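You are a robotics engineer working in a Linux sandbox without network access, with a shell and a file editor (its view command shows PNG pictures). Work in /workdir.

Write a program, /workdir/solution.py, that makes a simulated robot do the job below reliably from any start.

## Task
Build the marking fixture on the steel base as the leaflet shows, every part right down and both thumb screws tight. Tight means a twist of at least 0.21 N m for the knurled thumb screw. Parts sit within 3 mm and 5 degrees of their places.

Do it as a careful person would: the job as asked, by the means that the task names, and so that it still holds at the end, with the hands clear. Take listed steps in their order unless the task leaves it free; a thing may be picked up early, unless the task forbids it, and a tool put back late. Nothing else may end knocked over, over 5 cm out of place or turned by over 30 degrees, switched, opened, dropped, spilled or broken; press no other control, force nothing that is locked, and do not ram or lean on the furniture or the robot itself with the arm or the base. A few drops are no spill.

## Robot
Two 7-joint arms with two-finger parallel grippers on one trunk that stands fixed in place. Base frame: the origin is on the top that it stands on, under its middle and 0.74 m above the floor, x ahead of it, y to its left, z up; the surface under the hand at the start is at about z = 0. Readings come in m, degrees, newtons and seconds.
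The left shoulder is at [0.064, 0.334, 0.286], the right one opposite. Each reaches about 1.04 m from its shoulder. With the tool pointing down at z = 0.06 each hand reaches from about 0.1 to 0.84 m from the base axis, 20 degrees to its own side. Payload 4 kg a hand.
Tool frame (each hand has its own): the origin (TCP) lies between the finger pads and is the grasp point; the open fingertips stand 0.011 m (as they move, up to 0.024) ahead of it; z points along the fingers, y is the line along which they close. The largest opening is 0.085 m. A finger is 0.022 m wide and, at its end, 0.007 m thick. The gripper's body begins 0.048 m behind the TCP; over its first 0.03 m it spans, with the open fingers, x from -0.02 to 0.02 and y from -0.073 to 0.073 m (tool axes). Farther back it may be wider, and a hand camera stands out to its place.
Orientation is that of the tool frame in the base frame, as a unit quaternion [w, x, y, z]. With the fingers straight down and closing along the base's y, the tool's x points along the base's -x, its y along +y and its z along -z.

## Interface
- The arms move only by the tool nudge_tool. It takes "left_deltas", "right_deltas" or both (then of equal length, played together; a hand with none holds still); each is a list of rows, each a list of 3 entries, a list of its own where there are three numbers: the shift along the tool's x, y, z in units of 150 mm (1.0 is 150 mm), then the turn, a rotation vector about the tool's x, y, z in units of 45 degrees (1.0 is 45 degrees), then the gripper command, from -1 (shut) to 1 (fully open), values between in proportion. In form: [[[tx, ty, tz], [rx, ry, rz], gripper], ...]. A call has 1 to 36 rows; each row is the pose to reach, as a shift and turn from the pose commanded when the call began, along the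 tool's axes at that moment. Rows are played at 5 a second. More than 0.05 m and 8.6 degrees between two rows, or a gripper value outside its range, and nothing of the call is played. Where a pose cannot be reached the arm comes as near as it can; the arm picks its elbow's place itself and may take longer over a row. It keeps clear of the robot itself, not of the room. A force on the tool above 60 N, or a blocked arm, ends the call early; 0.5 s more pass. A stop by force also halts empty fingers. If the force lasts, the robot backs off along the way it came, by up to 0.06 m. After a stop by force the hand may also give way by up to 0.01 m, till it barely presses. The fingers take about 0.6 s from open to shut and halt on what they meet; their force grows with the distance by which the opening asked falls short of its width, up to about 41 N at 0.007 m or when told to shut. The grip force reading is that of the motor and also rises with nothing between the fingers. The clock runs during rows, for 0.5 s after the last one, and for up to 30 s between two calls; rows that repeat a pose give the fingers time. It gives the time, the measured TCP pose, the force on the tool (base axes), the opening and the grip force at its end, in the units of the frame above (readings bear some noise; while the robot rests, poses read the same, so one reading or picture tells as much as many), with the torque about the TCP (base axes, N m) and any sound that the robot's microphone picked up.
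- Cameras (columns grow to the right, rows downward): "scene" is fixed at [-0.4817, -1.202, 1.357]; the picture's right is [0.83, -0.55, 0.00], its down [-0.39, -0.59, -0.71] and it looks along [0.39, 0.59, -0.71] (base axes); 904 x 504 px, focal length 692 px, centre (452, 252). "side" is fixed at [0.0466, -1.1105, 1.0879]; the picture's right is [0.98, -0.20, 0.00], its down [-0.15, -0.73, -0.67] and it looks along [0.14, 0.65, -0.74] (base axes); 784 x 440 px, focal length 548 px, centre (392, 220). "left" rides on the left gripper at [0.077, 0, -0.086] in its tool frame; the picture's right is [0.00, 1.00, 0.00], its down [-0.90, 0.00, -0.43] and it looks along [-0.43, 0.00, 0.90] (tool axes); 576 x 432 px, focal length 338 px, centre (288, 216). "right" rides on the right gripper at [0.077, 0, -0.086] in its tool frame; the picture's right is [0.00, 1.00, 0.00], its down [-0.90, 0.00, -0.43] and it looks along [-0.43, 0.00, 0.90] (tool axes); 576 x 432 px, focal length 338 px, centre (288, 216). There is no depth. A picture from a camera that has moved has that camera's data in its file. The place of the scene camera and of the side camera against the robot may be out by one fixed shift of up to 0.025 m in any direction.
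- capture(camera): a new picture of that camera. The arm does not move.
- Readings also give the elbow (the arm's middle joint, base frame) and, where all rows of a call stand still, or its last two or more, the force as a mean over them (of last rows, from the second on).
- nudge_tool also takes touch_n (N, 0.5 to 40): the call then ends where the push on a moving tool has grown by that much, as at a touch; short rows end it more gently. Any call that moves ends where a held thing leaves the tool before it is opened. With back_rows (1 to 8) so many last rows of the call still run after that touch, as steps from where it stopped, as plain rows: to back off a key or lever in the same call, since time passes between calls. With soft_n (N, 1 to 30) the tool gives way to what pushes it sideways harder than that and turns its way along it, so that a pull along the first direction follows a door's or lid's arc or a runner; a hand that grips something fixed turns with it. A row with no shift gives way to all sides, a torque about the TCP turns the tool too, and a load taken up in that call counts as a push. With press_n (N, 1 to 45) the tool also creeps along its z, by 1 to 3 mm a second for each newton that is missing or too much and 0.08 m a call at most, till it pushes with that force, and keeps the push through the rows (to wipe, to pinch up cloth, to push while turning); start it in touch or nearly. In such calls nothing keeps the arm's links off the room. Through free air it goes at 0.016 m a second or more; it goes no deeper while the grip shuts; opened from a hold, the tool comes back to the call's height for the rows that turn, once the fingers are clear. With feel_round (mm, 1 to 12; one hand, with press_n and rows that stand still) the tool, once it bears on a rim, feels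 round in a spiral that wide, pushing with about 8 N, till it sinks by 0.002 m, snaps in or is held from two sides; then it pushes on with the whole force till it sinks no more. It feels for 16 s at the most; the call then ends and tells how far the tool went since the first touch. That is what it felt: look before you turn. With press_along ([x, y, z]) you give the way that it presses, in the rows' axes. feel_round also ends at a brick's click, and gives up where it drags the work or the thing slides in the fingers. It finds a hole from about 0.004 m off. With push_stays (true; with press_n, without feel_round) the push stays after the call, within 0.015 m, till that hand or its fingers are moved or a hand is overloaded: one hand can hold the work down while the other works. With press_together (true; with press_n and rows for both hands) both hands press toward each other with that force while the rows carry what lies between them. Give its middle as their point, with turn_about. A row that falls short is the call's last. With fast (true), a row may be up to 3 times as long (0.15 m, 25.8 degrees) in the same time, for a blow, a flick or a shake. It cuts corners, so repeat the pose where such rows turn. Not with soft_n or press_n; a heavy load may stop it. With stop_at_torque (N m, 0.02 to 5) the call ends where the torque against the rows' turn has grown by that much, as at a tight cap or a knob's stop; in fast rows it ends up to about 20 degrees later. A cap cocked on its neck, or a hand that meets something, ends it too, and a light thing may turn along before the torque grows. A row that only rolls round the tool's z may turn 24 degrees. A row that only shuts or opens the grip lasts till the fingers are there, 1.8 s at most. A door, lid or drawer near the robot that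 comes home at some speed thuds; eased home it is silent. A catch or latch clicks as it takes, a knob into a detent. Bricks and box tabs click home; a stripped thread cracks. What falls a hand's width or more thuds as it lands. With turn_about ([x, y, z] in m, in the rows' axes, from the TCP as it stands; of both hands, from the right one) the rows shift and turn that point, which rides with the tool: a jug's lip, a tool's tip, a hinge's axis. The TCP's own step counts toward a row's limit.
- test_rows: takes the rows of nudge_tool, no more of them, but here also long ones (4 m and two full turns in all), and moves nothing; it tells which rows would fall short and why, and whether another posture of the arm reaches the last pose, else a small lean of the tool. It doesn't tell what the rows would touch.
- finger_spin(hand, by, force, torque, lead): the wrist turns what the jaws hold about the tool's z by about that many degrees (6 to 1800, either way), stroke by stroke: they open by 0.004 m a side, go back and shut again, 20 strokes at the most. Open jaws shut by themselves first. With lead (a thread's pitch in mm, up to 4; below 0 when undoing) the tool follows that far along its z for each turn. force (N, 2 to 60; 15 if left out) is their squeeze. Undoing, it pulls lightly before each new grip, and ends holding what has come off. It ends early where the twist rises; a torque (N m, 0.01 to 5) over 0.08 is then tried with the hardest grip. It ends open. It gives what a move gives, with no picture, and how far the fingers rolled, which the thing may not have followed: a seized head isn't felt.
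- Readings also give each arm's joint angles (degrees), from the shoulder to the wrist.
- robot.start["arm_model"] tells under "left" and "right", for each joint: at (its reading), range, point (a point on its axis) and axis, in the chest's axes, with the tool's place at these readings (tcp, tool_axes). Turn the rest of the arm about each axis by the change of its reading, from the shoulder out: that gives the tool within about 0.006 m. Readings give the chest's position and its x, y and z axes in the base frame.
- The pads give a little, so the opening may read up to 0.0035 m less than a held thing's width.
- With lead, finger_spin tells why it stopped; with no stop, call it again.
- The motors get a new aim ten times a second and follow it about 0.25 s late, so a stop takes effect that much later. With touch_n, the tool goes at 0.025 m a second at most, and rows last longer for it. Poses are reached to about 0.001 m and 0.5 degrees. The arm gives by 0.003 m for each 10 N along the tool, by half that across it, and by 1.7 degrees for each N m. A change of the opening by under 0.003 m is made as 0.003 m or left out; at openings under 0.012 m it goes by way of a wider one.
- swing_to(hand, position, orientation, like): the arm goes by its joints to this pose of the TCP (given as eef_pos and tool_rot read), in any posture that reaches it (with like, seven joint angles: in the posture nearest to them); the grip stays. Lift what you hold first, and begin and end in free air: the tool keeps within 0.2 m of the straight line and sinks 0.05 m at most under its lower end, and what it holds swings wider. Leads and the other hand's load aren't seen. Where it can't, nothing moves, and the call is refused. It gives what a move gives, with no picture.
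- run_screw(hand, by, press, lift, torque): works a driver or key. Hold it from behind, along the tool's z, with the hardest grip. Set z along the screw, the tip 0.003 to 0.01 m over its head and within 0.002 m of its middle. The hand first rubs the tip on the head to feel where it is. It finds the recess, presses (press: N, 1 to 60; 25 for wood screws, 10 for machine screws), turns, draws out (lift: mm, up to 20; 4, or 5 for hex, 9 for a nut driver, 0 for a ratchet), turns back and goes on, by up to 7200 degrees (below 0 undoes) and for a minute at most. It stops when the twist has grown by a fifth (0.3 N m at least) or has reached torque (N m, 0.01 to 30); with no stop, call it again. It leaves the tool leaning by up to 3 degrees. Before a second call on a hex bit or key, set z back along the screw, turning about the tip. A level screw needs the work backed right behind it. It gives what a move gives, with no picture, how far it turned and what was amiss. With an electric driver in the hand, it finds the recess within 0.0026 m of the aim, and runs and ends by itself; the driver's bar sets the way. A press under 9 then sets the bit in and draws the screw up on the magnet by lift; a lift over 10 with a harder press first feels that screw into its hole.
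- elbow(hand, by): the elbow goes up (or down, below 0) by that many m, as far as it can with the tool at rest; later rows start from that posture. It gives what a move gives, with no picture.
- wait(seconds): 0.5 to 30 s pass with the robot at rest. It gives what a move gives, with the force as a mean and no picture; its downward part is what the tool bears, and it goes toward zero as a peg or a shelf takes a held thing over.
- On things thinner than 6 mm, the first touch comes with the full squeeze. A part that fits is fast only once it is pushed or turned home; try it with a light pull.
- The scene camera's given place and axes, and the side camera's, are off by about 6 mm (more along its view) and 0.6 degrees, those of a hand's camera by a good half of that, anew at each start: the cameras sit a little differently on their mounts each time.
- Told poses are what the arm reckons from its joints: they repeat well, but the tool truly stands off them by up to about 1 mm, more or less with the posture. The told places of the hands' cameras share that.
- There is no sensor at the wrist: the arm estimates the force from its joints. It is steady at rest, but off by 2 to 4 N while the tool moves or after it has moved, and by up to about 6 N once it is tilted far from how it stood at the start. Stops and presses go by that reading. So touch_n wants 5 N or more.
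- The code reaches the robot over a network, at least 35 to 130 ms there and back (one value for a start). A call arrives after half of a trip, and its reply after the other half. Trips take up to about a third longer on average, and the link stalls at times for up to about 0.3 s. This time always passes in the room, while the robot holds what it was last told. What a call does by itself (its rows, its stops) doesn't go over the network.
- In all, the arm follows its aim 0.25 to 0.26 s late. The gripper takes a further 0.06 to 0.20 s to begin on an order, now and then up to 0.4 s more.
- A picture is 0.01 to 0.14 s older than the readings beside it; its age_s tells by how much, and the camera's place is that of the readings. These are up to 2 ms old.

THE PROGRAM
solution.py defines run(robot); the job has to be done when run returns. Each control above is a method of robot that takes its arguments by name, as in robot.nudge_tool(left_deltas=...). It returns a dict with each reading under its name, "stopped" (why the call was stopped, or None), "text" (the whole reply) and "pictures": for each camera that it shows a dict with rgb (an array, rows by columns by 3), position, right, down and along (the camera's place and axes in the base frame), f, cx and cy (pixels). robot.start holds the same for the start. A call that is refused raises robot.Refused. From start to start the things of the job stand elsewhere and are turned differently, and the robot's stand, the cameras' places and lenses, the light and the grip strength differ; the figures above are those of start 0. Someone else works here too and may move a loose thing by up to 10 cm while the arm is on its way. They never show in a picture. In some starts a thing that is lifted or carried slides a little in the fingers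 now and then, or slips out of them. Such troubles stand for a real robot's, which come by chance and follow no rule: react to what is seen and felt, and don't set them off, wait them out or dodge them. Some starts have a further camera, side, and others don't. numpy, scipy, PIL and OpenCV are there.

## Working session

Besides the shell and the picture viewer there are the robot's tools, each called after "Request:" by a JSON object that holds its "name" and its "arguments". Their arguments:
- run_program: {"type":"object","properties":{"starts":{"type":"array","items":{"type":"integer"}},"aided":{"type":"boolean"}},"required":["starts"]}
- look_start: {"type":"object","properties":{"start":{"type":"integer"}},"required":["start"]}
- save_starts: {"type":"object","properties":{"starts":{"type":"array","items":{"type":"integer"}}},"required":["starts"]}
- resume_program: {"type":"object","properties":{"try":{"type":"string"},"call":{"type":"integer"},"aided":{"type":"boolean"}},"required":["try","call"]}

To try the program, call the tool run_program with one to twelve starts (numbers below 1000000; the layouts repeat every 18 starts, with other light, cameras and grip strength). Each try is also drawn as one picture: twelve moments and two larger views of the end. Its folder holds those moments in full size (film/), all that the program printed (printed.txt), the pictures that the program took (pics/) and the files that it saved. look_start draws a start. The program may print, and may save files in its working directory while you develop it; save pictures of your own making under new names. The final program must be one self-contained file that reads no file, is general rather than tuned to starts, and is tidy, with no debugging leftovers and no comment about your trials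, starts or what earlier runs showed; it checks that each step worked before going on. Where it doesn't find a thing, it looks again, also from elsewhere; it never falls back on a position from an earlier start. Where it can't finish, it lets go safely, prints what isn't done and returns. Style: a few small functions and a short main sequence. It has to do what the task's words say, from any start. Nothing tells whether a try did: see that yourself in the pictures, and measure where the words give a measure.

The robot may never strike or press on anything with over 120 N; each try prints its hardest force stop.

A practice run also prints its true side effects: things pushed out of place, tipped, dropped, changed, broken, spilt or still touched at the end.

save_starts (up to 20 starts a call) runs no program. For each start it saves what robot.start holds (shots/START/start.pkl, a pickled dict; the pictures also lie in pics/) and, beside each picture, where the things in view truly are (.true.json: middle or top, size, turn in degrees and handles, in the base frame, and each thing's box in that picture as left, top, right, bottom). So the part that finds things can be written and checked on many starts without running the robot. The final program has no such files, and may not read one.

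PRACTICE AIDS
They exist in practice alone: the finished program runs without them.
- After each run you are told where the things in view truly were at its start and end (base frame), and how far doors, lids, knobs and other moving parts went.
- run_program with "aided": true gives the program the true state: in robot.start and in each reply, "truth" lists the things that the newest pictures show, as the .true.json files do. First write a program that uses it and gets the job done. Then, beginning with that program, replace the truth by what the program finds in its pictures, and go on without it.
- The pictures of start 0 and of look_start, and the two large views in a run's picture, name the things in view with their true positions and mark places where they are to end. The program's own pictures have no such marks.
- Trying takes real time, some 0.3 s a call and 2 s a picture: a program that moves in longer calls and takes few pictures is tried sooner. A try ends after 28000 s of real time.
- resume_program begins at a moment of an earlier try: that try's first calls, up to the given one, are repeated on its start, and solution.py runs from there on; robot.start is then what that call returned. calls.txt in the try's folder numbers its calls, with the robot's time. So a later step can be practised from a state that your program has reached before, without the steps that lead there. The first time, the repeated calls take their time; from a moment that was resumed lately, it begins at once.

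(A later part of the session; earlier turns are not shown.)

```bash
cd /workdir && cat src/c_things.py
```

```text
# ---------------------------------------------------------------- the things

# Colours as limits of log red/green, log blue/green and log brightness, each against the bench top.
STEEL = ((0.05, 0.0, -0.9), (0.37, 0.3, 3))
GREY = ((0.07, -0.03, -5), (0.42, 0.35, 3))
BRASS = ((0.0, -3, -1.5), (0.9, -0.42, 3))
WOOD = ((0.18, -0.4, -0.8), (0.68, -0.04, 1))
ORANGE = ((0.62, -3, -2), (3, -0.4, 2))
BLUE = ((-3, 0.3, -2), (-0.2, 3, 2))
COLOURS = (STEEL, GREY, BRASS, WOOD, ORANGE, BLUE)
SPINS = tuple(turn(z=angle) for angle in range(0, 360, 15))
HALF_TURNS = SPINS[::12]


@dataclass(eq=False)
class Kind:
    """A kind of thing. Its shape has its foot at the origin and z up, as it sits in the fixture."""
    name: str
    count: int
    colour: tuple
    solid: Solid
    coloured: Solid = None                            # the piece of it that has the colour
    mirrors: bool = False                             # only its upper side shows the colour
    marks: Solid = field(default_factory=Solid)       # holes and other lines on its faces
    levels: tuple = ()                                # heights (mm) at which a large thing's foot is looked for
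    twins: tuple = SPINS[:1]                          # turns that its outline hardly tells apart
    turns: tuple = SPINS                              # turns that make no difference
    holds: tuple = ()                                 # ways to grip it: see sides and ends
    resting: tuple = ()                               # tilts in which it can be set down on the bench
    rest: Solid = field(default_factory=Solid)        # what it stands on at first

    def __post_init__(self):
        self.coloured = self.coloured or self.solid
        self.is_round, self.size = self.solid.round.all(), self.solid.halves.max()


@dataclass(eq=False)
class Thing:
    kind: Kind
    frame: np.ndarray
    rating: float = 1.0
    mounted: bool = False

    def solid(self):
        return self.kind.solid.at(self.frame)

    def middle(self):
        return self.solid().middle()


def rims(radius, height, places):
    return union(rod(radius, height, height, x, y) for x, y in places)


def sides(width, low, high, *headings):
    """Holds across a part: the width between the fingers, the stretch of its axis that they may cover, and its turn."""
    return tuple((width, low, high, turn(z=heading)) for heading in headings)


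def ends(height):
    """The hold from end to end of a round part, for one that lies too near something to be held across."""
    return ((height, -8, 9, shift(z=height / 2 * MM) @ turn(x=90)),)


def slab(width, length_, low, high, x=0, y=0):
    return box((x - width / 2, x + width / 2), (y - length_ / 2, y + length_ / 2), (low, high))


SCREW_HOLES, DOWEL_HOLES, POST_HOLES = ([(x, y), (x, -y)] for x, y in ((-28, 135), (-42, 108), (45, 120)))
SPIGOT_HOLES, PIN_HOLES = [(-28, y) for y in (70, 0, -70)], [(-8, y) for y in (41, -29, -99)]
BASE_MARKS = rims(4.1, 18, SCREW_HOLES) + rims(6.2, 18, DOWEL_HOLES) + union(slab(14.4, 14.4, 18, 18, *at) for at in POST_HOLES)
PLATE_MARKS = rims(4.2, 10, SCREW_HOLES) + rims(6.2, 10, DOWEL_HOLES) + rims(8, 10, SPIGOT_HOLES) + rims(5, 10, PIN_HOLES)
CARD = slab(2, 420, 0, 297).at(pose((-0.096, 0, 0.002), (0, 27, 0)))
BOLTS = union(rod(6, 18, 21, x, y) for x in (60, -60) for y in (160, -160))
PLATE_REST = slab(66, 12, -12, 0, y=100) + slab(66, 12, -12, 0, y=-100) + slab(12, 200, -12, -8)
SHIELD_REST = slab(56, 170, -6, 0) + slab(56, 17, 0, 13, y=76) + slab(56, 17, 0, 13, y=-76)

BASE = Kind("steel base", 1, STEEL, slab(140, 340, 0, 18), marks=BASE_MARKS, levels=(0,))
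LEAFLET = Kind("leaflet", 1, STEEL, CARD + slab(193, 420, 0, 2), slab(16, 420, 0, 15, x=-88), levels=(0,), twins=HALF_TURNS,
               rest=slab(160, 410, 0, 40, x=15))
SCREW_BLOCK = Kind("screw block", 1, WOOD, slab(110, 210, 0, 16), levels=(0,))
SPIGOT_BLOCK = Kind("spigot block", 1, WOOD, slab(115, 230, 0, 16), levels=(0,))
PLATE = Kind("nest plate", 1, BLUE, slab(58, 300, 0, 10), marks=PLATE_MARKS.at(shift(x=28 * MM)), levels=(12, 0, 24),
             twins=HALF_TURNS, turns=SPINS[:1], holds=sides(58, 0, 10, 90, 270), rest=PLATE_REST)
SHIELD = Kind("beam shield", 1, ORANGE, slab(4, 232, 0, 85), levels=(6,), holds=sides(4, 55, 85, 90), rest=SHIELD_REST,
              turns=HALF_TURNS + tuple(pose((0, 0, 0.085), (180, 0, 0)) @ half for half in HALF_TURNS))
POST = Kind("grooved post", 2, GREY, slab(14, 14, 0, 15) + slab(24, 20, 15, 85), mirrors=True,
            marks=slab(8.8, 10.8, 85, 85, x=7.6) + slab(0, 4.6, 27, 78, x=12),
            twins=SPINS[::6] + tuple(turn(x=180) @ spin for spin in SPINS[::6]), turns=SPINS[:1],
            holds=sides(20, 20, 85, 0, 180) + sides(24, 20, 85, 90, 270), resting=(0, 90))
SPIGOT = Kind("spigot", 3, STEEL, rod(7.8, 0, 10) + rod(24, 10, 20.5) + rod(22.5, 20.5, 22), mirrors=True,
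              marks=rims(4, 22, [(0, 0)]), holds=sides(48, 10, 21, 0), resting=(0, 70, 90))
SCREW = Kind("thumb screw", 2, GREY, rod(3, 0, 16) + rod(7.7, 16, 29.5) + rod(13.6, 29.5, 40.3), resting=(90,),
             holds=sides(28, 29, 40, 0) + ends(40))
PIN = Kind("brass pin", 3, BRASS, rod(4.8, 0, 10) + rod(6.5, 10, 37) + rod(5.5, 37, 38), resting=(0, 90),
           holds=sides(13, 10, 37, 0) + ends(38), twins=(turn(), turn(x=180)))
DOWEL = Kind("dowel", 2, STEEL, rod(4.5, 0, 30) + rod(6, 1.5, 28.5), mirrors=True, holds=sides(12, 2, 29, 0) + ends(30), resting=(0,),
             turns=SPINS + tuple(pose((0, 0, 0.03), (180, 0, 0)) @ spin for spin in SPINS))
LARGE, SMALL = (LEAFLET, SHIELD, PLATE, SPIGOT_BLOCK, SCREW_BLOCK), (POST, SPIGOT, SCREW, PIN, DOWEL)
REGIONS = {LEAFLET: ((0.3, 0), (0.12, 0.15)), SCREW_BLOCK: ((0.08, -0.3), (0.42, 0.3))}


@dataclass
class Step:
    """A part's place on the base: where (mm), its foot's height there, how deep it goes in, and its heading."""
    kind: Kind
    place: tuple
    foot: float
    depth: float
    heading: float = 0

    def seat(self, base):
        return base @ pose(np.array([*self.place, self.foot]) * MM, (0, 0, self.heading))


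STEPS = ([Step(DOWEL, at, 3, 15) for at in DOWEL_HOLES] + [Step(PLATE, (-28, 0), 18, 15)]
         + [Step(SCREW, at, 18, 10) for at in SCREW_HOLES] + [Step(SPIGOT, at, 18, 10) for at in SPIGOT_HOLES]
         + [Step(PIN, at, 18, 10) for at in PIN_HOLES]
         + [Step(POST, POST_HOLES[0], 3, 15, -90), Step(POST, POST_HOLES[1], 3, 15, 90), Step(SHIELD, (45, 0), 30, 58)])
```

```bash
cd /workdir && cat src/d_vision.py
```

```text
# ---------------------------------------------------------------- seeing

FLOORS = (0.016, 0.018, 0.028)


def disc(width):
    return cv2.getStructuringElement(cv2.MORPH_ELLIPSE, (2 * int(width / 2) + 1,) * 2)


class View:
    """A picture from a hand's camera: its colours, and which of its pixels the robot itself leaves free."""

    def __init__(self, picture, arm, robot_balls):
        self.arm, self.focal = arm, picture["f"]
        self.middle = np.array([picture["cx"], picture["cy"]]) - 0.5
        self.told = pose(picture["position"], rotvec(np.array([picture[k] for k in ("right", "down", "along")]).T))
        self.rgb = cv2.GaussianBlur(picture["rgb"].astype(np.float32), (0, 0), 0.7)
        red, green, blue = np.moveaxis(np.log(self.rgb + 4), -1, 0)
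        tint = np.dstack([red - green, blue - green, green])
        is_bench = (tint[..., 0] < -0.12) & (tint[..., 1] < -0.05) & (green > 3.7)
        bench = tint[is_bench & (green > 4)]
        if len(bench) > 5000:
            arm.bench_tint = np.median(bench[bench[:, 0] < np.percentile(bench[:, 0], 20) + 0.07], axis=0)
        tint -= arm.bench_tint
        sheen = cv2.blur(np.dstack([tint[..., :2], np.ones_like(green)]) * is_bench[..., None], (81, 81))
        tint[..., :2] -= sheen[..., :2] / (sheen[..., 2:] + 0.05)
        self.masks = {colour: cv2.inRange(tint, *colour) for colour in COLOURS}
        free = np.full(green.shape, 255, np.uint8)
        free[-12:] = 0
        for pixel, depth, radius in zip(*self.project(robot_balls[:, :3]), robot_balls[:, 3]):
            if depth > 0.03:
                cv2.circle(free, pixel.astype(int).tolist(), int(self.focal * (1.1 * radius + 2 * MM) / depth), 0, -1)
        self.free = cv2.morphologyEx(free, cv2.MORPH_OPEN, np.ones((25, 25)))
        self.telling = dict.fromkeys(self.masks, self.free)

    @property
    def camera(self):
        return self.told @ pose(self.arm.mount_error[:3], np.degrees(self.arm.mount_error[3:]))

    @property
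    def eye(self):
        return self.told[:3, 3] + self.told[:3, :3] @ self.arm.mount_error[:3]

    def project(self, points):
        """The pixels and the depths of these points."""
        camera = self.camera
        local = (points - camera[:3, 3]) @ camera[:3, :3]
        return self.middle + self.focal * local[..., :2] / np.maximum(local[..., 2:], 1e-3), local[..., 2]

    def sample(self, points, *images):
        """Each image's values where these points lie in it; 0 beyond its borders."""
        pixels = self.project(points.reshape(-1, 3))[0].astype(np.float32)
        rows = np.resize(pixels, (len(pixels) // 256 + 1, 256, 2))
        values = [cv2.remap(image, rows, None, cv2.INTER_LINEAR).reshape(-1, *image.shape[2:]) for image in images]
        return [each[:len(pixels)].reshape(points.shape[:-1] + each.shape[1:]) for each in values]

    def sees(self, points, scene):
        seen = self.sample(points, self.free)[0] == 255
        seen[seen] = ~scene.hides(self.eye, points[seen])
        return seen

    def votes(self, colour, points):
        """For each point: whether its pixel has this colour, and whether it tells anything."""
        has, tells = self.sample(points, self.masks[colour], self.telling[colour])
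        return np.stack([np.minimum(has, tells), tells], -1) / np.float32(255)

    def covered(self, solid, grow):
        """The pixels that show this solid, grown by so much."""
        rows, columns = self.free.shape
        pixels = np.dstack(np.meshgrid(np.arange(1.5, columns, 4), np.arange(1.5, rows, 4)))
        rays = np.dstack([(pixels - self.middle) / self.focal, np.ones(pixels.shape[:2])])
        hidden = np.array([solid.hides(self.eye, points, grow) for points in np.split(apply(self.camera, 3 * rays.reshape(-1, 3)), 4)])
        return cv2.resize(hidden.reshape(pixels.shape[:2]).astype(np.uint8) * 255, (columns, rows), interpolation=cv2.INTER_NEAREST)

    def ignore(self, pixels, colours=COLOURS):
        self.telling.update({colour: self.telling[colour] & ~pixels for colour in colours})

    def discount(self, ground, known, fixture):
        """Leaves out all but the ground, and what is known on it; on the fixture, grey counts only within a new outline."""
        known, pixel = self.covered(known, 4 * MM), length(self.eye - fixture.middle()) / self.focal
        self.ignore(known | ~self.covered(ground, 0))
        self.ignore(self.covered(MAST + ARM_FEET, 3 * MM), (STEEL, GREY))
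        shades = np.log(self.rgb[..., 1] + 20)
        sharp = cv2.inRange(cv2.morphologyEx(shades, cv2.MORPH_GRADIENT, disc(3)), 0.09, 9) & self.free & ~known
        middles, ways = fixture.lines(self.eye)
        pixels, depths = self.project(middles[:, None, None] + np.linspace((-1, -0.9), (0.9, 1), 20)[..., None] * ways[:, None, None])
        cv2.polylines(sharp, pixels[depths.min(-1) > 0.05].astype(np.int32), False, 0, int(4 * MM / pixel) + 4)
        outlined = cv2.morphologyEx(cv2.morphologyEx(sharp, cv2.MORPH_OPEN, np.ones((2, 2))), cv2.MORPH_CLOSE, disc(0.04 / pixel))
        counts = outlined | ~self.covered(fixture, 4 * MM)
        self.masks.update({colour: self.masks[colour] & counts for colour in (STEEL, GREY)})


def coloured_share(colour, points, middles, views, scene):
    """For rows of points, each about one of the middles: how much the views agree that they have this colour."""
    sums = np.zeros(points.shape[:-1] + (2,), np.float32)
    for view in views:
        seen = view.sees(middles, scene)
        sums[seen] += view.votes(colour, points[seen])
    return (sums[..., 0] / (sums[..., 1] + 0.2)) ** 1.5


def probes(kind, frame):
    """Points where the kind shows its colour in this pose, and as many in a band around them."""
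    solid, chance = kind.coloured.at(frame), np.random.default_rng(0)
    sizes = solid.halves.prod(1) ** (1 if kind.mirrors else 0.5)
    which = chance.choice(len(sizes), 1500, p=sizes / sizes.sum())
    inner = apply(solid.frames[which], (solid.halves[which] * chance.uniform(-1, 1, (1500, 3)))[:, None])[:, 0]
    inner = inner[solid.distance(inner) < 0]
    if kind.mirrors:
        inner = inner[~solid.hides(10 * UP, inner + 3 * MM * UP, 0)]
    band = 4 * MM + solid.halves.max() / 12
    around = np.resize(inner, (500, 3)) + band * unit(chance.normal(size=(500, 3)) * (1, 1, 0))
    outer = around[~solid.hides(10 * UP, around - 0.1 * UP, band / 3)]
    return np.array([np.resize(inner, (48, 3)), np.resize(outer, (48, 3))])


def sweep(kind, stances, places, views, scene):
    """For each stance at each place: how well the kind's colour fills its shape and ends there."""
    scores = []
    for stance in stances:
        points = probes(kind, stance)
        shares = coloured_share(kind.colour, points + places[:, None, None], points[0].mean(0) + places, views, scene).mean(-1)
        scores.append(shares[:, 0] - shares[:, 1])
    return np.array(scores)


def match(thing, view, scene, reach):
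    """The thing's edge points in view: their places, the way across each, how far off an edge shows, how strongly, and the pixel's size."""
    points, ways = (thing.kind.solid + thing.kind.marks).at(thing.frame).edges(view.eye)
    across = np.cross(unit(points - view.eye), ways)
    seen = view.sees(points, scene + thing.solid()) & (length(across) > 0.15)
    points, across = points[seen], unit(across[seen])
    pixel = length(thing.frame[:3, 3] - view.eye) / view.focal
    steps = np.arange(-int(4 * max(reach / pixel, 1.5)) - 3, int(4 * max(reach / pixel, 1.5)) + 4) * pixel / 4
    rgb, mask, free = view.sample(points[:, None] + steps[:, None] * across[:, None], view.rgb, view.masks[thing.kind.colour], view.free)
    colours = np.dstack([rgb, 0.1 * mask])
    slopes = length(colours[:, 6:] - colours[:, :-6]) / (15 + 0.1 * colours.mean((1, 2)))[:, None]
    peaks = np.minimum(slopes[:, 1:-1], 1) * (slopes[:, 1:-1] >= np.maximum(slopes[:, 2:], slopes[:, :-2]))
    best = (np.sqrt(peaks) * (1 - 0.6 * (steps[4:-4] / steps[-4]) ** 2)).argmax(1)
    strength, free = peaks[np.arange(len(best)), best], free.min(1) == 255
    return points[free], across[free], steps[4:-4][best][free], strength[free], pixel


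def motion(points, across, frame):
    """How far each point moves across its edge for small shifts along the frame's axes and turns about them."""
    return np.hstack([across @ frame[:3, :3], np.cross(points - frame[:3, 3], across) @ frame[:3, :3]])


def fit(thing, views, scene, slack, axes=np.eye(4), reach=5 * MM, calibrate=None):
    """Moves the thing till its edges lie on those in the views, and tells which share of them does.

    Slack is how far it may be off along the axes (mm) and about them (degrees).
    With an arm to calibrate, the way that its camera is mounted is fitted too."""
    slack = np.r_[np.multiply(slack[:3], MM), np.radians(slack[3:]), np.repeat([3 * MM, 0.007] if calibrate else [1e-9] * 2, 3)]
    change, start = np.r_[np.zeros(6), calibrate.mount_error if calibrate else np.zeros(6)], thing.frame
    pivot = pose(thing.middle(), rotvec(axes))
    for reach in reach * np.array([1, 0.8, 0.6, 0.4, 0.3, 0.2, 0.2]):
        rows, offs, strengths, pixels = [], [], [], []
        for view in views:
            points, across, off, strength, pixel = match(thing, view, scene, reach)
            rows.append(np.hstack([motion(points, across, pivot), -motion(points, across, view.told)]) / pixel)
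            offs.append(off / pixel), strengths.append(strength), pixels.append(np.full(len(off), pixel))
        rows, offs, strengths, pixels = (np.concatenate(each) for each in (rows, offs, strengths, pixels))
        step, spread = np.zeros(12), np.maximum(0.4 * reach / pixels, 0.5)
        for _ in range(6):
            weights = strengths / (1 + ((rows @ step - offs) / spread) ** 2) / spread ** 2 / 4
            step = np.linalg.solve(rows.T * weights @ rows + np.diag(slack ** -2), rows.T * weights @ offs - change / slack ** 2)
        change += step
        thing.frame = pivot @ pose(change[:3], np.degrees(change[3:6])) @ inverse(pivot) @ start
        if calibrate:
            calibrate.mount_error = change[6:]
    return (strengths * (abs(rows @ step - offs) < np.maximum(1, 0.7 * MM / pixels))).sum() / (len(offs) + 10)


def leanings(kind, tilts, stride, lift=0.0):
    """Poses of a part that rests over the origin, leaning by these angles to all sides."""
    frames = [turn(z=heading) @ turn(y=lean) for lean in tilts for heading in np.linspace(
        0, 360, 1 + int((np.sin(np.radians(lean)) if kind.is_round else 1) * 359 / stride), endpoint=False)]
    return [shift(*-kind.coloured.at(frame).middle()[:2], lift - kind.solid.at(frame).lowest()) @ frame for frame in frames]


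def grid(middle, reach, stride, scene=Solid()):
    """Places about the middle, on the bench or on the flat things of the scene."""
    xs, ys = (np.arange(at - span, at + span + stride / 2, stride) for at, span in zip(middle, np.broadcast_to(reach, 2)))
    flat = np.dstack(np.meshgrid(xs, ys, [0.0])).reshape(-1, 3)
    return flat + UP * np.max([height * (scene.distance(flat + (height - MM) * UP) < 0) for height in FLOORS], 0)[:, None]


def colour_match(thing, views, scene):
    """The share of the thing's outline that has its colour in the views, less that share just beside it."""
    (inner, outer), sums = probes(thing.kind, thing.frame), np.zeros((2, 2))
    for view in views:
        for total, points in zip(sums, (inner, outer[~thing.solid().hides(view.eye, 2 * outer - view.eye, MM)])):
            total += view.votes(thing.kind.colour, points[view.sees(points, scene)]).sum(0)
    return sums[0, 0] / (sums[0, 1] + 10) - sums[1, 0] / (sums[1, 1] + 5)


def upturned(kind, frame):
    """The same pose, with a round part's x axis in the upright plane through its own axis."""
    return frame @ turn(z=np.degrees(np.arctan2(frame[2, 1], frame[2, 0]))) if kind.is_round else frame


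def straighten(thing):
    """Takes the thing to stand or lie straight if it nearly does, and tells whether it does."""
    axes = upturned(thing.kind, thing.frame)[:3, :3].T
    top = max([*axes, *-axes], key=lambda axis: axis[2])
    lean = np.cross(top, UP)
    is_straight = length(lean) < max(2.5 * MM / length(thing.kind.solid.edges()[0] - thing.kind.solid.middle()).max(), 0.04)
    if is_straight:
        thing.frame = turned_about(thing.middle(), np.degrees(lean)) @ thing.frame
    return is_straight


def settle(thing, scene):
    """Lets the thing rest on what is under it, unless it stands in a hole."""
    gap = min(thing.solid().lowest(), scene.distance(thing.solid().edges()[0]).min())
    if gap > -4.5 * MM:
        thing.frame = shift(z=-gap) @ thing.frame
    return gap > -4.5 * MM


def rate(thing, views, scene):
    """Fits the thing, and rates it by its edges, its colour and how likely its pose is."""
    kind, is_straight = thing.kind, True
    if not kind.is_round:
        support = fit(thing, views, scene, (30, 30, 3, 0.1, 0.1, 10), reach=3 * MM + kind.size / 12)
    if kind.holds:
        fit(thing, views, scene, (5, 5, 3, 10, 10, 10))
        is_straight = straighten(thing)
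        rests = not kind.levels and settle(thing, scene)
        support = fit(thing, views, scene, (5, 5, 0.05 if rests else 3, *[0.1 if is_straight else 2] * 2, 10), reach=4 * MM)
    core = (thing.solid().edges()[0] + thing.middle()) / 2
    buried = (scene.distance(core[core[:, 2] > thing.middle()[2]]) < -MM).mean()
    sunk = max(0, -thing.solid().lowest() / MM - 2) / 20
    is_toppled = kind is not SCREW and min(tilt(thing.frame @ each) for each in kind.turns) > 60
    odd = 0.05 * (not is_straight) + 0.05 * is_toppled + 0.08 * (len(views) < 2)
    colour = colour_match(thing, views, scene)
    thing.dbg = (round(float(support), 2), round(float(colour), 2), round(float(buried + sunk), 2))  # DEV
    thing.rating = (support + colour) / 2 - buried - sunk - odd
    return thing.rating


def witnesses(thing, views, scene, share):
    """The nearest few views that show at least this share of the thing."""
    points = probes(thing.kind, thing.frame)[0]
    views = [view for view in views if view.sees(points, scene).mean() > share]
    return sorted(views, key=lambda view: length(view.eye - points.mean(0)))[:5]


def confirm(thing, views, scene):
    """How well the views show the thing where it is thought to be."""
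    trial, views = Thing(thing.kind, thing.frame), witnesses(thing, views, scene, 0.3)
    return (fit(trial, views, scene, (2, 2, 1, 1, 1, 1), reach=3 * MM) + colour_match(trial, views, scene)) / 2 if views else 0


def twins(kind, frame):
    middle = kind.coloured.middle()
    return [frame @ turned_about(middle, rotvec(twin)) for twin in kind.twins]


def guesses(kind, frame, views, scene):
    """The poses that a match of the kind's colour at about this pose may stand for."""
    if not kind.is_round:
        slides = kind.size * np.array([0, 0.2, -0.2] if kind.levels else [0])
        return [twin @ shift(y=slide) for twin in twins(kind, frame) for slide in slides]
    places, chosen = grid(kind.coloured.at(frame).middle(), 9 * MM, 3 * MM, scene), []
    for stances in [leanings(kind, [lean], 20) for lean in range(0, 181, 30)] + [leanings(kind, [0], 30, -0.012)]:
        scores = sweep(kind, stances, places, views, scene)
        best = np.argsort(-scores.max(1))
        for index in [best[0], *[i for i in best if stances[i][:3, 2] @ stances[best[0]][:3, 2] < 0.8][:1]]:
            chosen.append(pose(places[scores[index].argmax()]) @ stances[index])
    return chosen


def identify(kind, frame, views, scene):
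    """The thing that a match of its colour at about this pose most likely stands for."""
    def best(frames, count):
        return sorted((Thing(kind, each) for each in frames), key=lambda thing: -rate(thing, views, scene))[:count]

    views = witnesses(Thing(kind, frame), views, scene, 0.3)
    if not views:
        return Thing(kind, frame, 0)
    things = best(guesses(kind, frame, views, scene), 4)
    if things[0].rating > 0.3 and not kind.levels:
        things = best([thing.frame for thing in things], 1)
        things = best(twins(kind, things[0].frame), 1)
    return things[0]


def likely_places(kind, stances, places, views, scene):
    """Those of the places where the kind's colour shows at the height that it would have in one of the stances."""
    heights = np.unique([probes(kind, stance)[0][:, 2].mean().round(3) for stance in stances[::len(stances) // 5]])
    points = places[:, None] + heights[:, None] * UP
    points = points[np.any([view.votes(kind.colour, points)[..., 0].any(1) for view in views], 0)]
    shares = [coloured_share(kind.colour, some, some[:, -1], views, scene).max(1) for some in np.array_split(points, 10)]
    return points[np.concatenate(shares) > 0.3, 0] - heights[0] * UP


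def fallen(kind, views, scene):
    """Flat things of this kind in any pose: with their corners on those of a patch of their colour in a view."""
    (frame,), (half,) = kind.solid.frames, kind.solid.halves
    face = np.insert([(1, 1), (1, -1), (-1, -1), (-1, 1)], half.argmin(), 0, 1) * half + frame[:3, 3]
    things = []
    for view in views:
        patches = cv2.findContours(view.masks[kind.colour] & view.free, cv2.RETR_EXTERNAL, cv2.CHAIN_APPROX_SIMPLE)[0]
        for patch in [patch for patch in patches if cv2.contourArea(patch) > 1500 and len(cv2.convexHull(patch)) > 4]:
            corners = (cv2.approxPolyN(patch.astype(np.float32), 4).reshape(4, 2) - view.middle) / view.focal
            for first, way in itertools.product((0, 1), (1, -1)):
                _, turning, place = cv2.solvePnP(face, np.roll(corners[::way], first, 0), np.eye(3), None, flags=cv2.SOLVEPNP_SQPNP)
                things.append(Thing(kind, view.camera @ pose(place[:, 0], np.degrees(turning[:, 0]))))
    things = [thing for thing in things if abs(thing.middle()[2] - 0.04) < 0.08 and tilt(thing.frame) < 135]
    things = sorted(things, key=lambda thing: -colour_match(thing, views, scene))[:3]
    for thing in things:
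        fit(thing, views, scene, (15, 15, 15, 10, 10, 10), reach=0.015)
    return [identify(kind, thing.frame, views, scene) for thing in things]


def distinct(things):
    """The likely ones of these things, the surest first, without those that lie in a surer one."""
    kept = []
    for thing in sorted(things, key=lambda thing: -thing.rating):
        if thing.rating > 0.3 and union(other.solid() for other in kept).distance(probes(thing.kind, thing.frame)[0]).min() > 0:
            kept.append(thing)
    return kept


def find(kind, wanted, views, scene, middle, reach):
    """The things of this kind that the views seem to show within reach of the middle, the surest first."""
    stride = 3 * MM + kind.coloured.halves.max() / 30
    if kind.levels:
        stances = [stance for level in kind.levels for stance in leanings(kind, [0], 4, level * MM)[:45]]
    else:
        stances = leanings(kind, (0, 90), 30) + leanings(kind, [0], 30, -0.012)
    places = likely_places(kind, stances, grid(middle, reach, stride, Solid() if kind.levels else scene), views, scene)
    scores, found = sweep(kind, stances, places, views, scene), []
    for _ in range(wanted + (2 if kind.levels else 7)):
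        if (scores > 0.2).any() and sum(thing.rating > 0.7 for thing in found) < wanted:
            stance, place = np.unravel_index(scores.argmax(), scores.shape)
            found = distinct(found + [identify(kind, pose(places[place]) @ stances[stance], views, scene)])
            scores[:, length((places - places[place])[:, :2]) < 5 * stride] = 0
    if kind.levels and kind.holds and all(thing.rating < 0.75 for thing in found):
        found = distinct(found + fallen(kind, views, scene))
    return found
```

```bash
cd /workdir && cat src/e_bench.py
```

```text
# ---------------------------------------------------------------- the bench

LOFT = 0.115
SURE = 0.55
WALLS = box((505, 700), (-1500, 800), (0, 1500)) + box((-900, 700), (600, 800), (0, 1500))
TOP = box((-900, 900), (-1500, 1500), (-200, 0))
GROUND = box((-340, 500), (-595, 595), (-1, 0))
CLUTTER = TOP.at(shift(z=0.095))
SIGHTS = ((0.3, 0.42), (0.05, 0.47), (-0.17, 0.45), (0.05, 0.27), (-0.13, 0.13), (0.15, 0.12))


def is_at(thing, expected):
    return expected is not None and thing.kind is expected.kind and length(thing.middle() - expected.middle()) < 0.03


class Bench:
    """What is known of the things on the bench, and the looking that keeps it up to date."""

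    def __init__(self, robot):
        self.robot, self.arms, self.things, self.rests = robot, [Arm(robot, "left"), Arm(robot, "right")], [], {}
        self.middle, self.bases, self.leads = np.array([0.17, -0.17, 0]), {}, []
        self.leaflet_zone = box((380, 900), (-500, 500), (0, 280))

    def other(self, arm):
        return self.arms[arm is self.arms[0]]

    def as_reckoned(self, arm, frame):
        """This pose as that arm reckons it, going by where it saw the base."""
        return self.bases[arm] @ inverse(self.things[0].frame) @ frame

    def loose(self, kind, least=-np.inf):
        return [thing for thing in self.things if thing.kind is kind and not thing.mounted and thing.rating >= least]

    def unmounted(self, kind):
        return kind.count - sum(thing.mounted for thing in self.things if thing.kind is kind)

    def missing(self, kind):
        return self.unmounted(kind) - len(self.loose(kind, SURE))

    def scene(self, *but):
        """All that may hide a thing."""
        things = [thing.solid() for thing in self.things if thing not in but and (thing.rating >= SURE or not thing.kind.holds)]
        return union([MAST, ARM_FEET, WALLS.at(pose(self.middle)), *self.rests.values(), *things])

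    def room(self, *but):
        """All that an arm may run into, but for the bench top and the other arm."""
        things = [thing.solid() for thing in self.things if thing not in but]
        unseen = Solid() if self.loose(LEAFLET) else self.leaflet_zone
        return union([MAST, WALLS.at(pose(self.middle)), unseen, *self.rests.values(), *things])

    def airspace(self, arm, other_angles):
        """All that this arm has to keep clear of on its way, with the other one in that posture."""
        return self.room() + CLUTTER + self.other(arm).solid(other_angles)

    def go(self, arm, postures, load=None, least=4 * MM):
        """Takes the arm to one of these postures, high over the bench, and tells whether it found a way."""
        balls = load.balls() if load else hand_balls(arm.width)
        return travel(arm, postures, self.airspace(arm, self.other(arm).angles), balls, least)

    def park(self, arm):
        if abs(arm.angles - PARKED).max() > 15 and not self.go(arm, PARKED[None]):
            raise Trouble(f"the {arm.side} arm cannot get out of the way")

    def view(self, arm):
        arm.read(self.robot.wait(seconds=0.5))
        picture = self.robot.capture(camera=arm.side)["pictures"][arm.side]
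        return View(picture, arm, np.vstack([each.balls() for each in self.arms]))

    def look(self, arm, target, distance, lean, count, rolls=slice(None)):
        """Up to so many views of the target, from different sides."""
        self.park(self.other(arm))
        if arm.opening < OPEN:
            arm.grip(OPEN)
        headings = CHANCE.uniform(0, 360) + 137.5 * np.arange(12)
        ways = [(turn(z=heading) @ turn(y=lean * share))[:3, 2] for share in (1, 0.4) for heading in headings]
        spots = target + 0.04 * np.array(ways) * (1, 1, 0)
        scene, views, taken = self.scene(*[t for t in self.things if length(t.middle() - target) < 0.02]), [], []
        for way in sorted(ways, key=lambda way: round(3 * scene.hides(target + distance * way, spots).mean())):
            if len(views) < count and all(length(way - other) > np.radians(0.8 * lean) for other in taken):
                if self.go(arm, arm.postures(aims(target + distance * way, target)[rolls])[1], least=0.012):
                    views.append(self.view(arm))
                    taken.append(way)
        return views

    def overview(self, stray=0.0):
        """Views of the whole bench; with stray, from nearer by and aimed up to so far off the usual sights."""
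        views = []
        for arm, sight in itertools.product(self.arms, SIGHTS):
            x, y = sight + CHANCE.uniform(-stray, stray, 2)
            views += self.look(arm, self.middle + (x, y * arm.sign, 0), 0.44 - stray, 15 + 100 * stray, 1)
        return views

    def close_up(self, thing, count=3):
        """Near views of the thing from several sides."""
        views, middle = [], thing.middle()
        arms = sorted(self.arms, key=lambda arm: arm.sign * (self.middle[1] - middle[1]))
        for distance, arm in itertools.product((0.22, 0.3, 0.4), arms):
            if len(views) < 2:
                views += self.look(arm, middle, distance + 0.8 * thing.kind.size, 28, count)
        return views

    def search(self, kind, views, expected=None):
        """Doubts the things of this kind that the views do not show where they were, and looks for those that are missing."""
        for thing in self.loose(kind):
            if (kind.holds or thing.rating < 0.65) and witnesses(thing, views, self.scene(thing), 0.6):
                thing.rating = confirm(thing, views, self.scene(thing))
        if views and self.missing(kind):
            offset, reach = REGIONS.get(kind, ((0.08, 0), (0.415, 0.59)))
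            scene = self.scene(*[thing for thing in self.loose(kind) if thing.rating < SURE])
            found = find(kind, self.missing(kind), views, scene, self.middle[:2] + offset, reach)
            for thing in found:
                thing.rating += 0.08 * is_at(thing, expected)
            sure = [thing for thing in found if thing.rating >= SURE]
            known = [old for old in self.loose(kind) if all(length((old.middle() - new.middle())[:2]) > 0.015 for new in sure)]
            self.things = [thing for thing in self.things if thing not in self.loose(kind)]
            self.things += sorted(known + sure, key=lambda thing: -thing.rating)[:self.unmounted(kind)]
            self.leads += [thing for thing in found if thing not in self.things]

    def update(self, views, expected=None):
        """Brings all that is known up to date with these views; a thing that was expected needs less proof."""
        for kind in LARGE:
            self.search(kind, views, expected)
            if self.loose(kind):
                self.rests.setdefault(kind, kind.rest.at(self.loose(kind)[0].frame))
        fixture = [thing for thing in self.things if thing.mounted and thing.kind in (BASE, PLATE)]
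        known = [thing.solid() for thing in self.things if thing not in fixture and (thing.mounted or thing.kind in (LEAFLET, SHIELD))]
        known += [BOLTS.at(fixture[0].frame), *(thing.kind.marks.at(thing.frame) for thing in fixture)]
        for view in views:
            view.discount(GROUND.at(pose(self.middle)), union(known), union(thing.solid() for thing in fixture))
        for kind in SMALL:
            self.search(kind, views, expected)
            for view in views:
                view.ignore(view.covered(union(thing.solid() for thing in self.loose(kind, SURE)), 3 * MM))

    def examine(self, thing):
        """Forgets a thing that is thought to be there, looks at its place from near by, and gives what is really there."""
        views = self.close_up(thing)
        self.things = [other for other in self.things if other is not thing]
        self.update(views, thing)
        self.leads = [lead for lead in self.leads if not is_at(lead, thing)]
        return [other for other in self.loose(thing.kind, SURE) if is_at(other, thing)]

    def follow_leads(self, kind):
        """Looks at the likeliest places of the missing things of this kind."""
        for _ in range(4):
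            leads = [thing for thing in self.loose(kind) if thing.rating < SURE]
            leads += sorted([lead for lead in self.leads if lead.kind is kind], key=lambda lead: -lead.rating)
            if leads and self.missing(kind):
                self.examine(leads[0])

    def locate(self, kind, choice):
        """A loose part of this kind, just seen from near by; one that lies on the base comes first."""
        for rounds in range(8):
            self.follow_leads(kind)
            if self.missing(kind) and (rounds == 0 or not self.loose(kind, SURE)):
                self.update(self.overview(min(0.03 * rounds, 0.1)))
                self.follow_leads(kind)
            parts = sorted(self.loose(kind, SURE), key=lambda part: (self.things[0].solid().distance(part.middle()) > 0.04, part.middle()[1]))
            for part in self.examine(parts[choice % len(parts)]) if parts else []:
                return part
        raise Lost(f"no {kind.name} is to be seen")

    def find_base(self):
        """Finds the steel base from above, and with it the walls."""
        views = []
        for arm in self.arms:
            arm.line(shift(z=max(0, 0.34 - arm.tool[2, 3])) @ arm.tool)
        for arm in 2 * self.arms:
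            views += [view for y in (-0.1, 0.05) for view in self.look(arm, np.array([0.27, y, 0]), 0.46, 12, 1)]
            found = find(BASE, 1, views, self.scene(), (0.28, 0), (0.2, 0.3))
            if found and found[0].rating > 0.4:
                return found[0]
        raise Trouble("the steel base is not to be seen")

    def calibrate(self, arm, base):
        """Finds how the arm's camera is mounted, and where the base is by that arm's reckoning."""
        views = [view for first in range(0, 24, 6) for view in self.look(arm, self.middle, 0.3, 20, 1, slice(first, first + 3))]
        seen = Thing(BASE, shift(z=-base.frame[2, 3]) @ base.frame)
        for reach in (12 * MM, 4 * MM):
            support = fit(seen, views, self.scene(base), (20, 20, 0.2, 0.1, 0.1, 5), reach=reach, calibrate=arm)
        self.bases[arm] = base.frame = seen.frame
        return len(views) > 2 and support > 0.6

    def survey(self):
        """Finds the base, sets up the cameras on it, and finds all else."""
        base = self.find_base()
        self.middle = base.middle() * (1, 1, 0)
        self.leaflet_zone = box((200, 500), (-380, 380), (0, 280)).at(pose(self.middle))
        base.rating, base.mounted, self.things = 1, True, [base]
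        views = self.overview()
        self.search(LEAFLET, views)
        for arm in self.arms:
            if not any(self.calibrate(arm, base) for _ in range(3)):
                raise Trouble(f"the {arm.side} camera gives no clear view of the base")
        self.things, self.leads = [base], []
        self.update(views)
        for kind in LARGE:
            self.follow_leads(kind)
```

```bash
cd /workdir && cat src/f_grips.py
```

```text
# ---------------------------------------------------------------- choosing a grip

SPARE, BACK = 0.012, 0.07
PITCHES = (0, 5, 10, 15, 22, 30, 45, 60, 75, 90, 120, 135, 150, 180)
DEPTHS = (-5, -3, -1.3, 1, 4, 6.5, 9, 14)


@dataclass(eq=False)
class Grip:
    """A way to hold a part: its width between the fingers, its pose in the tool's frame, and how slight the hold is."""
    kind: Kind
    width: float
    held: np.ndarray
    cost: float = 0.0

    def tool(self, frame):
        return frame @ inverse(self.held)

    def balls(self):
        """The shut hand and the part in it."""
        outline = self.kind.solid.edges()[0]
        return np.vstack([hand_balls(self.width), np.pad(apply(self.held, outline[::3]), ((0, 0), (0, 1)))])


@dataclass(eq=False)
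class Access:
    """How an arm gets at a part: the part's pose, and the postures over it with the open and with the loaded hand."""
    cost: float
    frame: np.ndarray
    empty: np.ndarray
    loaded: np.ndarray


@dataclass(eq=False)
class Move:
    cost: float = np.inf
    arm: Arm = None
    grip: Grip = None
    pick: Access = None
    place: Access = None


@functools.cache
def grips(kind):
    """The ways to hold this kind."""
    found = {}
    for (width, low, high, axes), pitch, way, beyond in itertools.product(kind.holds, PITCHES, (1, -1), DEPTHS):
        faces, hand = np.arange(low + 0.5, high)[:, None] * MM * UP, hand_balls(width * MM)
        heights = range(low - 8 * (pitch > 90), high + 6 * (pitch < 90), 2 + (high - low) // 15)
        for height, aside in itertools.product(heights, (0, 14, -14) if kind is PLATE else (0,)):
            tips = shift(z=height * MM) @ DOWN @ turn(y=way * pitch) @ shift(z=beyond * MM)
            x, _, z = apply(inverse(tips), faces).T / MM
            contact = np.clip(np.min([11 - abs(x), -z, 37 + z], 0) / 3, 0, 1).sum()
            tool = axes @ shift(x=aside * MM) @ tips @ shift(z=-fingertip(width * MM))
            if contact > 3.5 and clearance(hand[hand[:, 3] > 0], tool, kind.solid) > 0:
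                cost = 8 / contact + abs(beyond - 7) / 200 + abs(aside) / 25 + tilt(axes) / 90
                found[tuple((tool / MM).round().flat)] = Grip(kind, width * MM, inverse(tool), cost)
    return list(found.values())


def lofted(tools, balls):
    """These tool poses, raised till the balls are above all that stands loose on the bench."""
    raised = tools.copy()
    raised[..., 2, 3] += np.maximum(LOFT - (apply(tools, balls[:, :3])[..., 2] - balls[:, 3]).min(-1), 0)
    return raised


@functools.cache
def hand_room(opening):
    """The hand's balls, grown the more the farther they lie from the fingers."""
    balls = hand_balls(opening)
    return balls + np.outer(0.05 * np.maximum(-balls[:, 2], 0) + 0.008 * (balls[:, 3] > 0.015), (0, 0, 0, 1))


def crowding(gaps, ample):
    return np.maximum(1 - gaps / ample, 0) ** 2


def lean_costs(grip, frames):
    """For each pose of the part: how far the hand leans, and how near it comes to the bench."""
    heights, balls = grip.tool(frames)[:, 2], hand_room(grip.width)
    leans = np.degrees(np.arccos(np.clip(-heights[:, 2], -1, 1)))
    gaps = heights[:, 3] + (heights[:, :3] @ balls[:, :3].T - balls[:, 3]).min(1)
    return np.where((gaps > 1.2 * MM) & (leans < 80), leans / 200 + (leans / 100) ** 2 + crowding(gaps, 4 * MM) / 2, np.inf)


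def hand_costs(grip, frames, room):
    """For each pose of the part: how far the hand leans, and how near it comes to other things there and on its way."""
    tools, shut, wide = grip.tool(frames), hand_room(grip.width), hand_room(grip.width + SPARE)
    leans, gaps = lean_costs(grip, frames), np.zeros(len(tools))
    fits = np.nonzero(leans < np.inf)[0]
    for balls in (shut[::7], shut, wide):
        fits = fits[clearance(balls, tools[fits], room) > 1.2 * MM]
    if len(fits):
        coming = [shift(z=up) @ tools[fits] @ shift(z=-back) for back, up in ((0.008, 0), (0.025, 0), (0.045, 0), (BACK, 0), (BACK, 0.03))]
        going = [shift(z=up) @ tools[fits] for up in (0.008, 0.03, 0.06, 0.1)]
        gaps[fits] = np.minimum(clearance(wide, np.array(coming), room).min(0), clearance(shut, np.array(going), room).min(0))
    return np.where(gaps > 2 * MM, leans + crowding(gaps, 9 * MM), np.inf)


def access(arm, grip, frames, costs, room):
    """The arm's best way to get at the part in one of these poses, or None."""
    tried = np.argsort(costs + CHANCE.uniform(0, 0.05, len(costs)))[:min(30, np.isfinite(costs).sum())]
    which, angles = arm.postures(grip.tool(frames[tried]))
    if not len(which):
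        return None
    frames, costs, wide = frames[tried[which]], costs[tried[which]], hand_balls(grip.width + SPARE)
    tools = grip.tool(frames)
    hovers = tools @ shift(z=-BACK)
    ends = [arm.solve(goals, angles, 8) for goals in (lofted(hovers, wide), lofted(tools, grip.balls()), hovers)]
    postures = [angles] + [posture for posture, _ in ends]
    link_gap, hand_gap = np.min([arm.gaps(posture, room + TOP, wide[wide[:, 3] > 0.015]) for posture in postures], 0)
    slack = np.min([arm.slack(posture) for posture in postures], 0)
    shunned = sum(crowding(length(posture[:, None] - arm.dead_ends), 150).sum(1) for posture in postures[:3])
    costs = (costs + crowding(link_gap, 0.05) + crowding(slack, 12) + (angles[:, 2] / 200) ** 2 + shunned / 2
             + np.maximum(-arm.sign * tools[:, 1, 3], 0) + CHANCE.uniform(0, 0.05, len(which)))
    costs[(np.minimum(link_gap, hand_gap) < 0.012) | (slack < 3) | ~np.all([reached for _, reached in ends], 0)] = np.inf
    best = costs.argmin()
    return Access(costs[best], frames[best], ends[0][0][best], ends[1][0][best]) if costs[best] < np.inf else None


def likenesses(kind, frame):
    """All poses that are the same to the part as this one."""
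    return (upturned(kind, frame) if 3 < tilt(frame) < 177 else frame) @ np.array(kind.turns)


def plan_move(bench, part, starts, goals, limit=np.inf):
    """The best way to take the part from one of these poses to one of those, if there is one that costs less than the limit."""
    room, best, tries = bench.room(part), Move(limit), collections.Counter()
    rooms = {arm: room + bench.other(arm).solid(PARKED) for arm in bench.arms}
    ends = [np.concatenate([likenesses(part.kind, frame) for frame in frames]) for frames in (starts, goals)]
    nearby = [(room + ARM_FEET.grown(0.011)).near(frames[0, :3, 3], 0.35) for frames in ends]
    least = {grip: grip.cost + sum(lean_costs(grip, frames).min() for frames in ends) for grip in grips(part.kind)}
    for grip in sorted(least, key=least.get):
        bound, costs, slant = least[grip] + 0.2, [], tuple(grip.held[:3, :3].round(2).flat)
        for frames, things in zip(ends, nearby):
            if bound < best.cost and tries[slant] < 6:
                costs.append(hand_costs(grip, frames, things))
                bound += costs[-1].min() - lean_costs(grip, frames).min()
        if bound < best.cost and costs:
            tries[slant] += 1
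            for arm in bench.arms:
                pick = access(arm, grip, ends[0], costs[0], rooms[arm])
                place = pick and access(arm, grip, ends[1], costs[1], rooms[arm])
                if place and grip.cost + pick.cost + place.cost < best.cost:
                    best = Move(grip.cost + pick.cost + place.cost, arm, grip, pick, place)
    return best if best.arm else Move()


def free_poses(bench, part):
    """Sets of poses in which the part can rest in the open to be taken again, the most upright first."""
    places = grid(bench.middle[:2] + (0.15, 0), (0.2, 0.48), 0.02)
    space = (bench.room(part) + ARM_FEET).distance(places + 5 * MM * UP)
    reach = np.minimum(*(length(places - arm.pivots[0] * (1, 1, 0)) for arm in bench.arms))
    merits = np.minimum(space, 0.12) - 0.5 * np.maximum(abs(reach - 0.42) - 0.1, 0) - 0.05 * length(places - part.middle())
    as_it_lies = shift(*-part.middle()[:2], -part.solid().lowest()) @ part.frame
    stances = [leanings(part.kind, [lean], 45) for lean in part.kind.resting] + [[spin @ as_it_lies for spin in SPINS[::3]]]
    return [pose(places[merits.argmax()]) @ np.array(poses) for poses in stances]


def choose_move(bench, part, seat):
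    """The move that takes the part to its seat or, where that is awkward, to a handier pose first; and which it is.

    A chain of moves counts as much as its worst move, and a little more for each further one."""
    best = direct = plan_move(bench, part, [part.frame], [seat])
    if direct.cost > 2.4 and part.kind in SMALL:
        least, worst, further, handy = direct.cost + (direct.grip.cost if direct.arm else 0), 0, 1, []
        for poses in free_poses(bench, part):
            onward = plan_move(bench, part, poses, handy or [seat], least - further)
            if onward.arm:
                worst = max(worst, onward.cost)
                for goals, more in (([onward.pick.frame], further), (poses, further + 1)):
                    aside = plan_move(bench, part, [part.frame], goals, least - more) if worst + more < least else Move()
                    if aside.arm:
                        best, least = aside, max(aside.cost, worst) + more
                further, handy = further + 1, [*handy, *poses]
    return best, best is direct


def can_carry(bench, move):
    """Whether there is a way for the loaded hand; if not, the arm will shun the posture that it was to end in."""
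    is_clear = route(move.arm, move.pick.loaded, move.place.loaded, bench.airspace(move.arm, PARKED), move.grip.balls()) is not None
    if not is_clear:
        print("  CANNOT CARRY", move.pick.loaded.round(), move.place.loaded.round())  # DEV
        move.arm.shun(move.place.loaded)
    return is_clear


def either_arm(bench, grip, frames, costs, room):
    """The best move of either arm that takes this grip on a thing in one of these poses, and leaves it there."""
    ways = {arm: access(arm, grip, frames, costs, room + bench.other(arm).solid(PARKED)) for arm in bench.arms}
    if not any(ways.values()):
        raise Trouble(f"there is no room for the hand at the {grip.kind.name}")
    return min((Move(way.cost, arm, grip, way) for arm, way in ways.items() if way), key=lambda move: move.cost)


def dragging_move(bench, part):
    """How to set the shut fingers on top of the part, and the shift that takes it into the open."""
    room, outline = bench.room(part), part.solid().edges()[0]
    shifts = np.array(SPINS)[:, :3, 0] * 0.04
    gaps = (room + ARM_FEET).distance(outline + np.linspace(shifts / 8, shifts, 8)[..., None, :])
    space = (room + ARM_FEET).distance(part.middle() + shifts[:, None] + np.array([0.02, 0.06])[:, None] * UP).sum(1)
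    out = shifts[(space + np.minimum(gaps, 0.03).mean((0, 2)) + 10 * np.minimum(gaps.min((0, 2)), 0)).argmax()]
    top = outline[outline[:, 2] > outline[:, 2].max() - MM].mean(0)
    tips = [turn(), shift(x=6 * MM)] + [turn(y=lean) @ shift(x=-10 * MM) for lean in (8, 20, 35, 50)]
    frames = np.array([pose(top) @ spin @ tip @ half for tip in tips for spin in SPINS for half in HALF_TURNS])
    grip = Grip(part.kind, 0, inverse(DOWN @ shift(z=-fingertip(0))))
    costs = hand_costs(grip, frames, room) + hand_costs(grip, pose(out) @ frames, room) + 30 * length(frames[:, :3, 3] - top)
    return either_arm(bench, grip, frames, costs, room), out


def passing_moves(bench, shield, seat):
    """For a shield that lies flat: how one hand lifts it by its long edges, and how the other takes it on to its seat; or None."""
    def way(arm, grip, frames):
        return access(arm, grip, frames, hand_costs(grip, frames, room), room)

    room, pairs = bench.room(shield), []
    for giver, side, aside, beyond in itertools.product(bench.arms, (1, -1), (0.035, 0.01, 0.06, -0.015), (8, 3, 0.6)):
        taker, meeting = bench.other(giver), pose((0.3, 0, 0.3), (45 * giver.sign, 0, 0)) @ turn(z=90 * giver.sign)
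        across = pose((-beyond * MM, -side * aside, OPEN / 2), (0, -90, 0)) @ turn(z=-90 * side)
        above = shift(y=side * (0.07 - aside), z=0.06) @ DOWN @ turn(z=90 * side)
        edges, faces = (Grip(SHIELD, width, shift(z=fingertip(width)) @ inverse(tips)) for width, tips in ((OPEN, across), (4 * MM, above)))
        ways = [way(giver, edges, likenesses(SHIELD, shield.frame)), way(giver, edges, meeting[None]),
                way(taker, faces, meeting[None]), way(taker, faces, likenesses(SHIELD, seat))]
        if all(ways):
            cost = sum(each.cost for each in ways) + 10 * abs(aside - 0.03) - beyond / 10
            pairs.append((Move(cost, giver, edges, *ways[:2]), Move(cost, taker, faces, *ways[2:])))
    return min(pairs, key=lambda pair: pair[0].cost, default=None)


def spinning_move(bench, screw):
    """How to hold the screw for spinning: from straight above or, beside an arm's foot, leaning a little away from that."""
    away = min(((screw.frame[:3, 3] - arm.pivots[0]) * (1, 1, 0) for arm in bench.arms), key=length)
    is_cramped = length(away) < 0.17
    grip = Grip(SCREW, 0.028, inverse(shift(z=0.034) @ DOWN @ turn(y=-7 * is_cramped) @ shift(z=7 * MM - fingertip(0.028))))
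    frames, room = likenesses(SCREW, screw.frame), bench.room(screw)
    costs = hand_costs(grip, frames, room) + is_cramped * 10 * (1 - grip.tool(frames)[:, :3, 0] @ unit(away))
    if costs.max() == np.inf:
        raise Trouble("there is no room to spin the screw")
    return either_arm(bench, grip, frames, costs, room)
```

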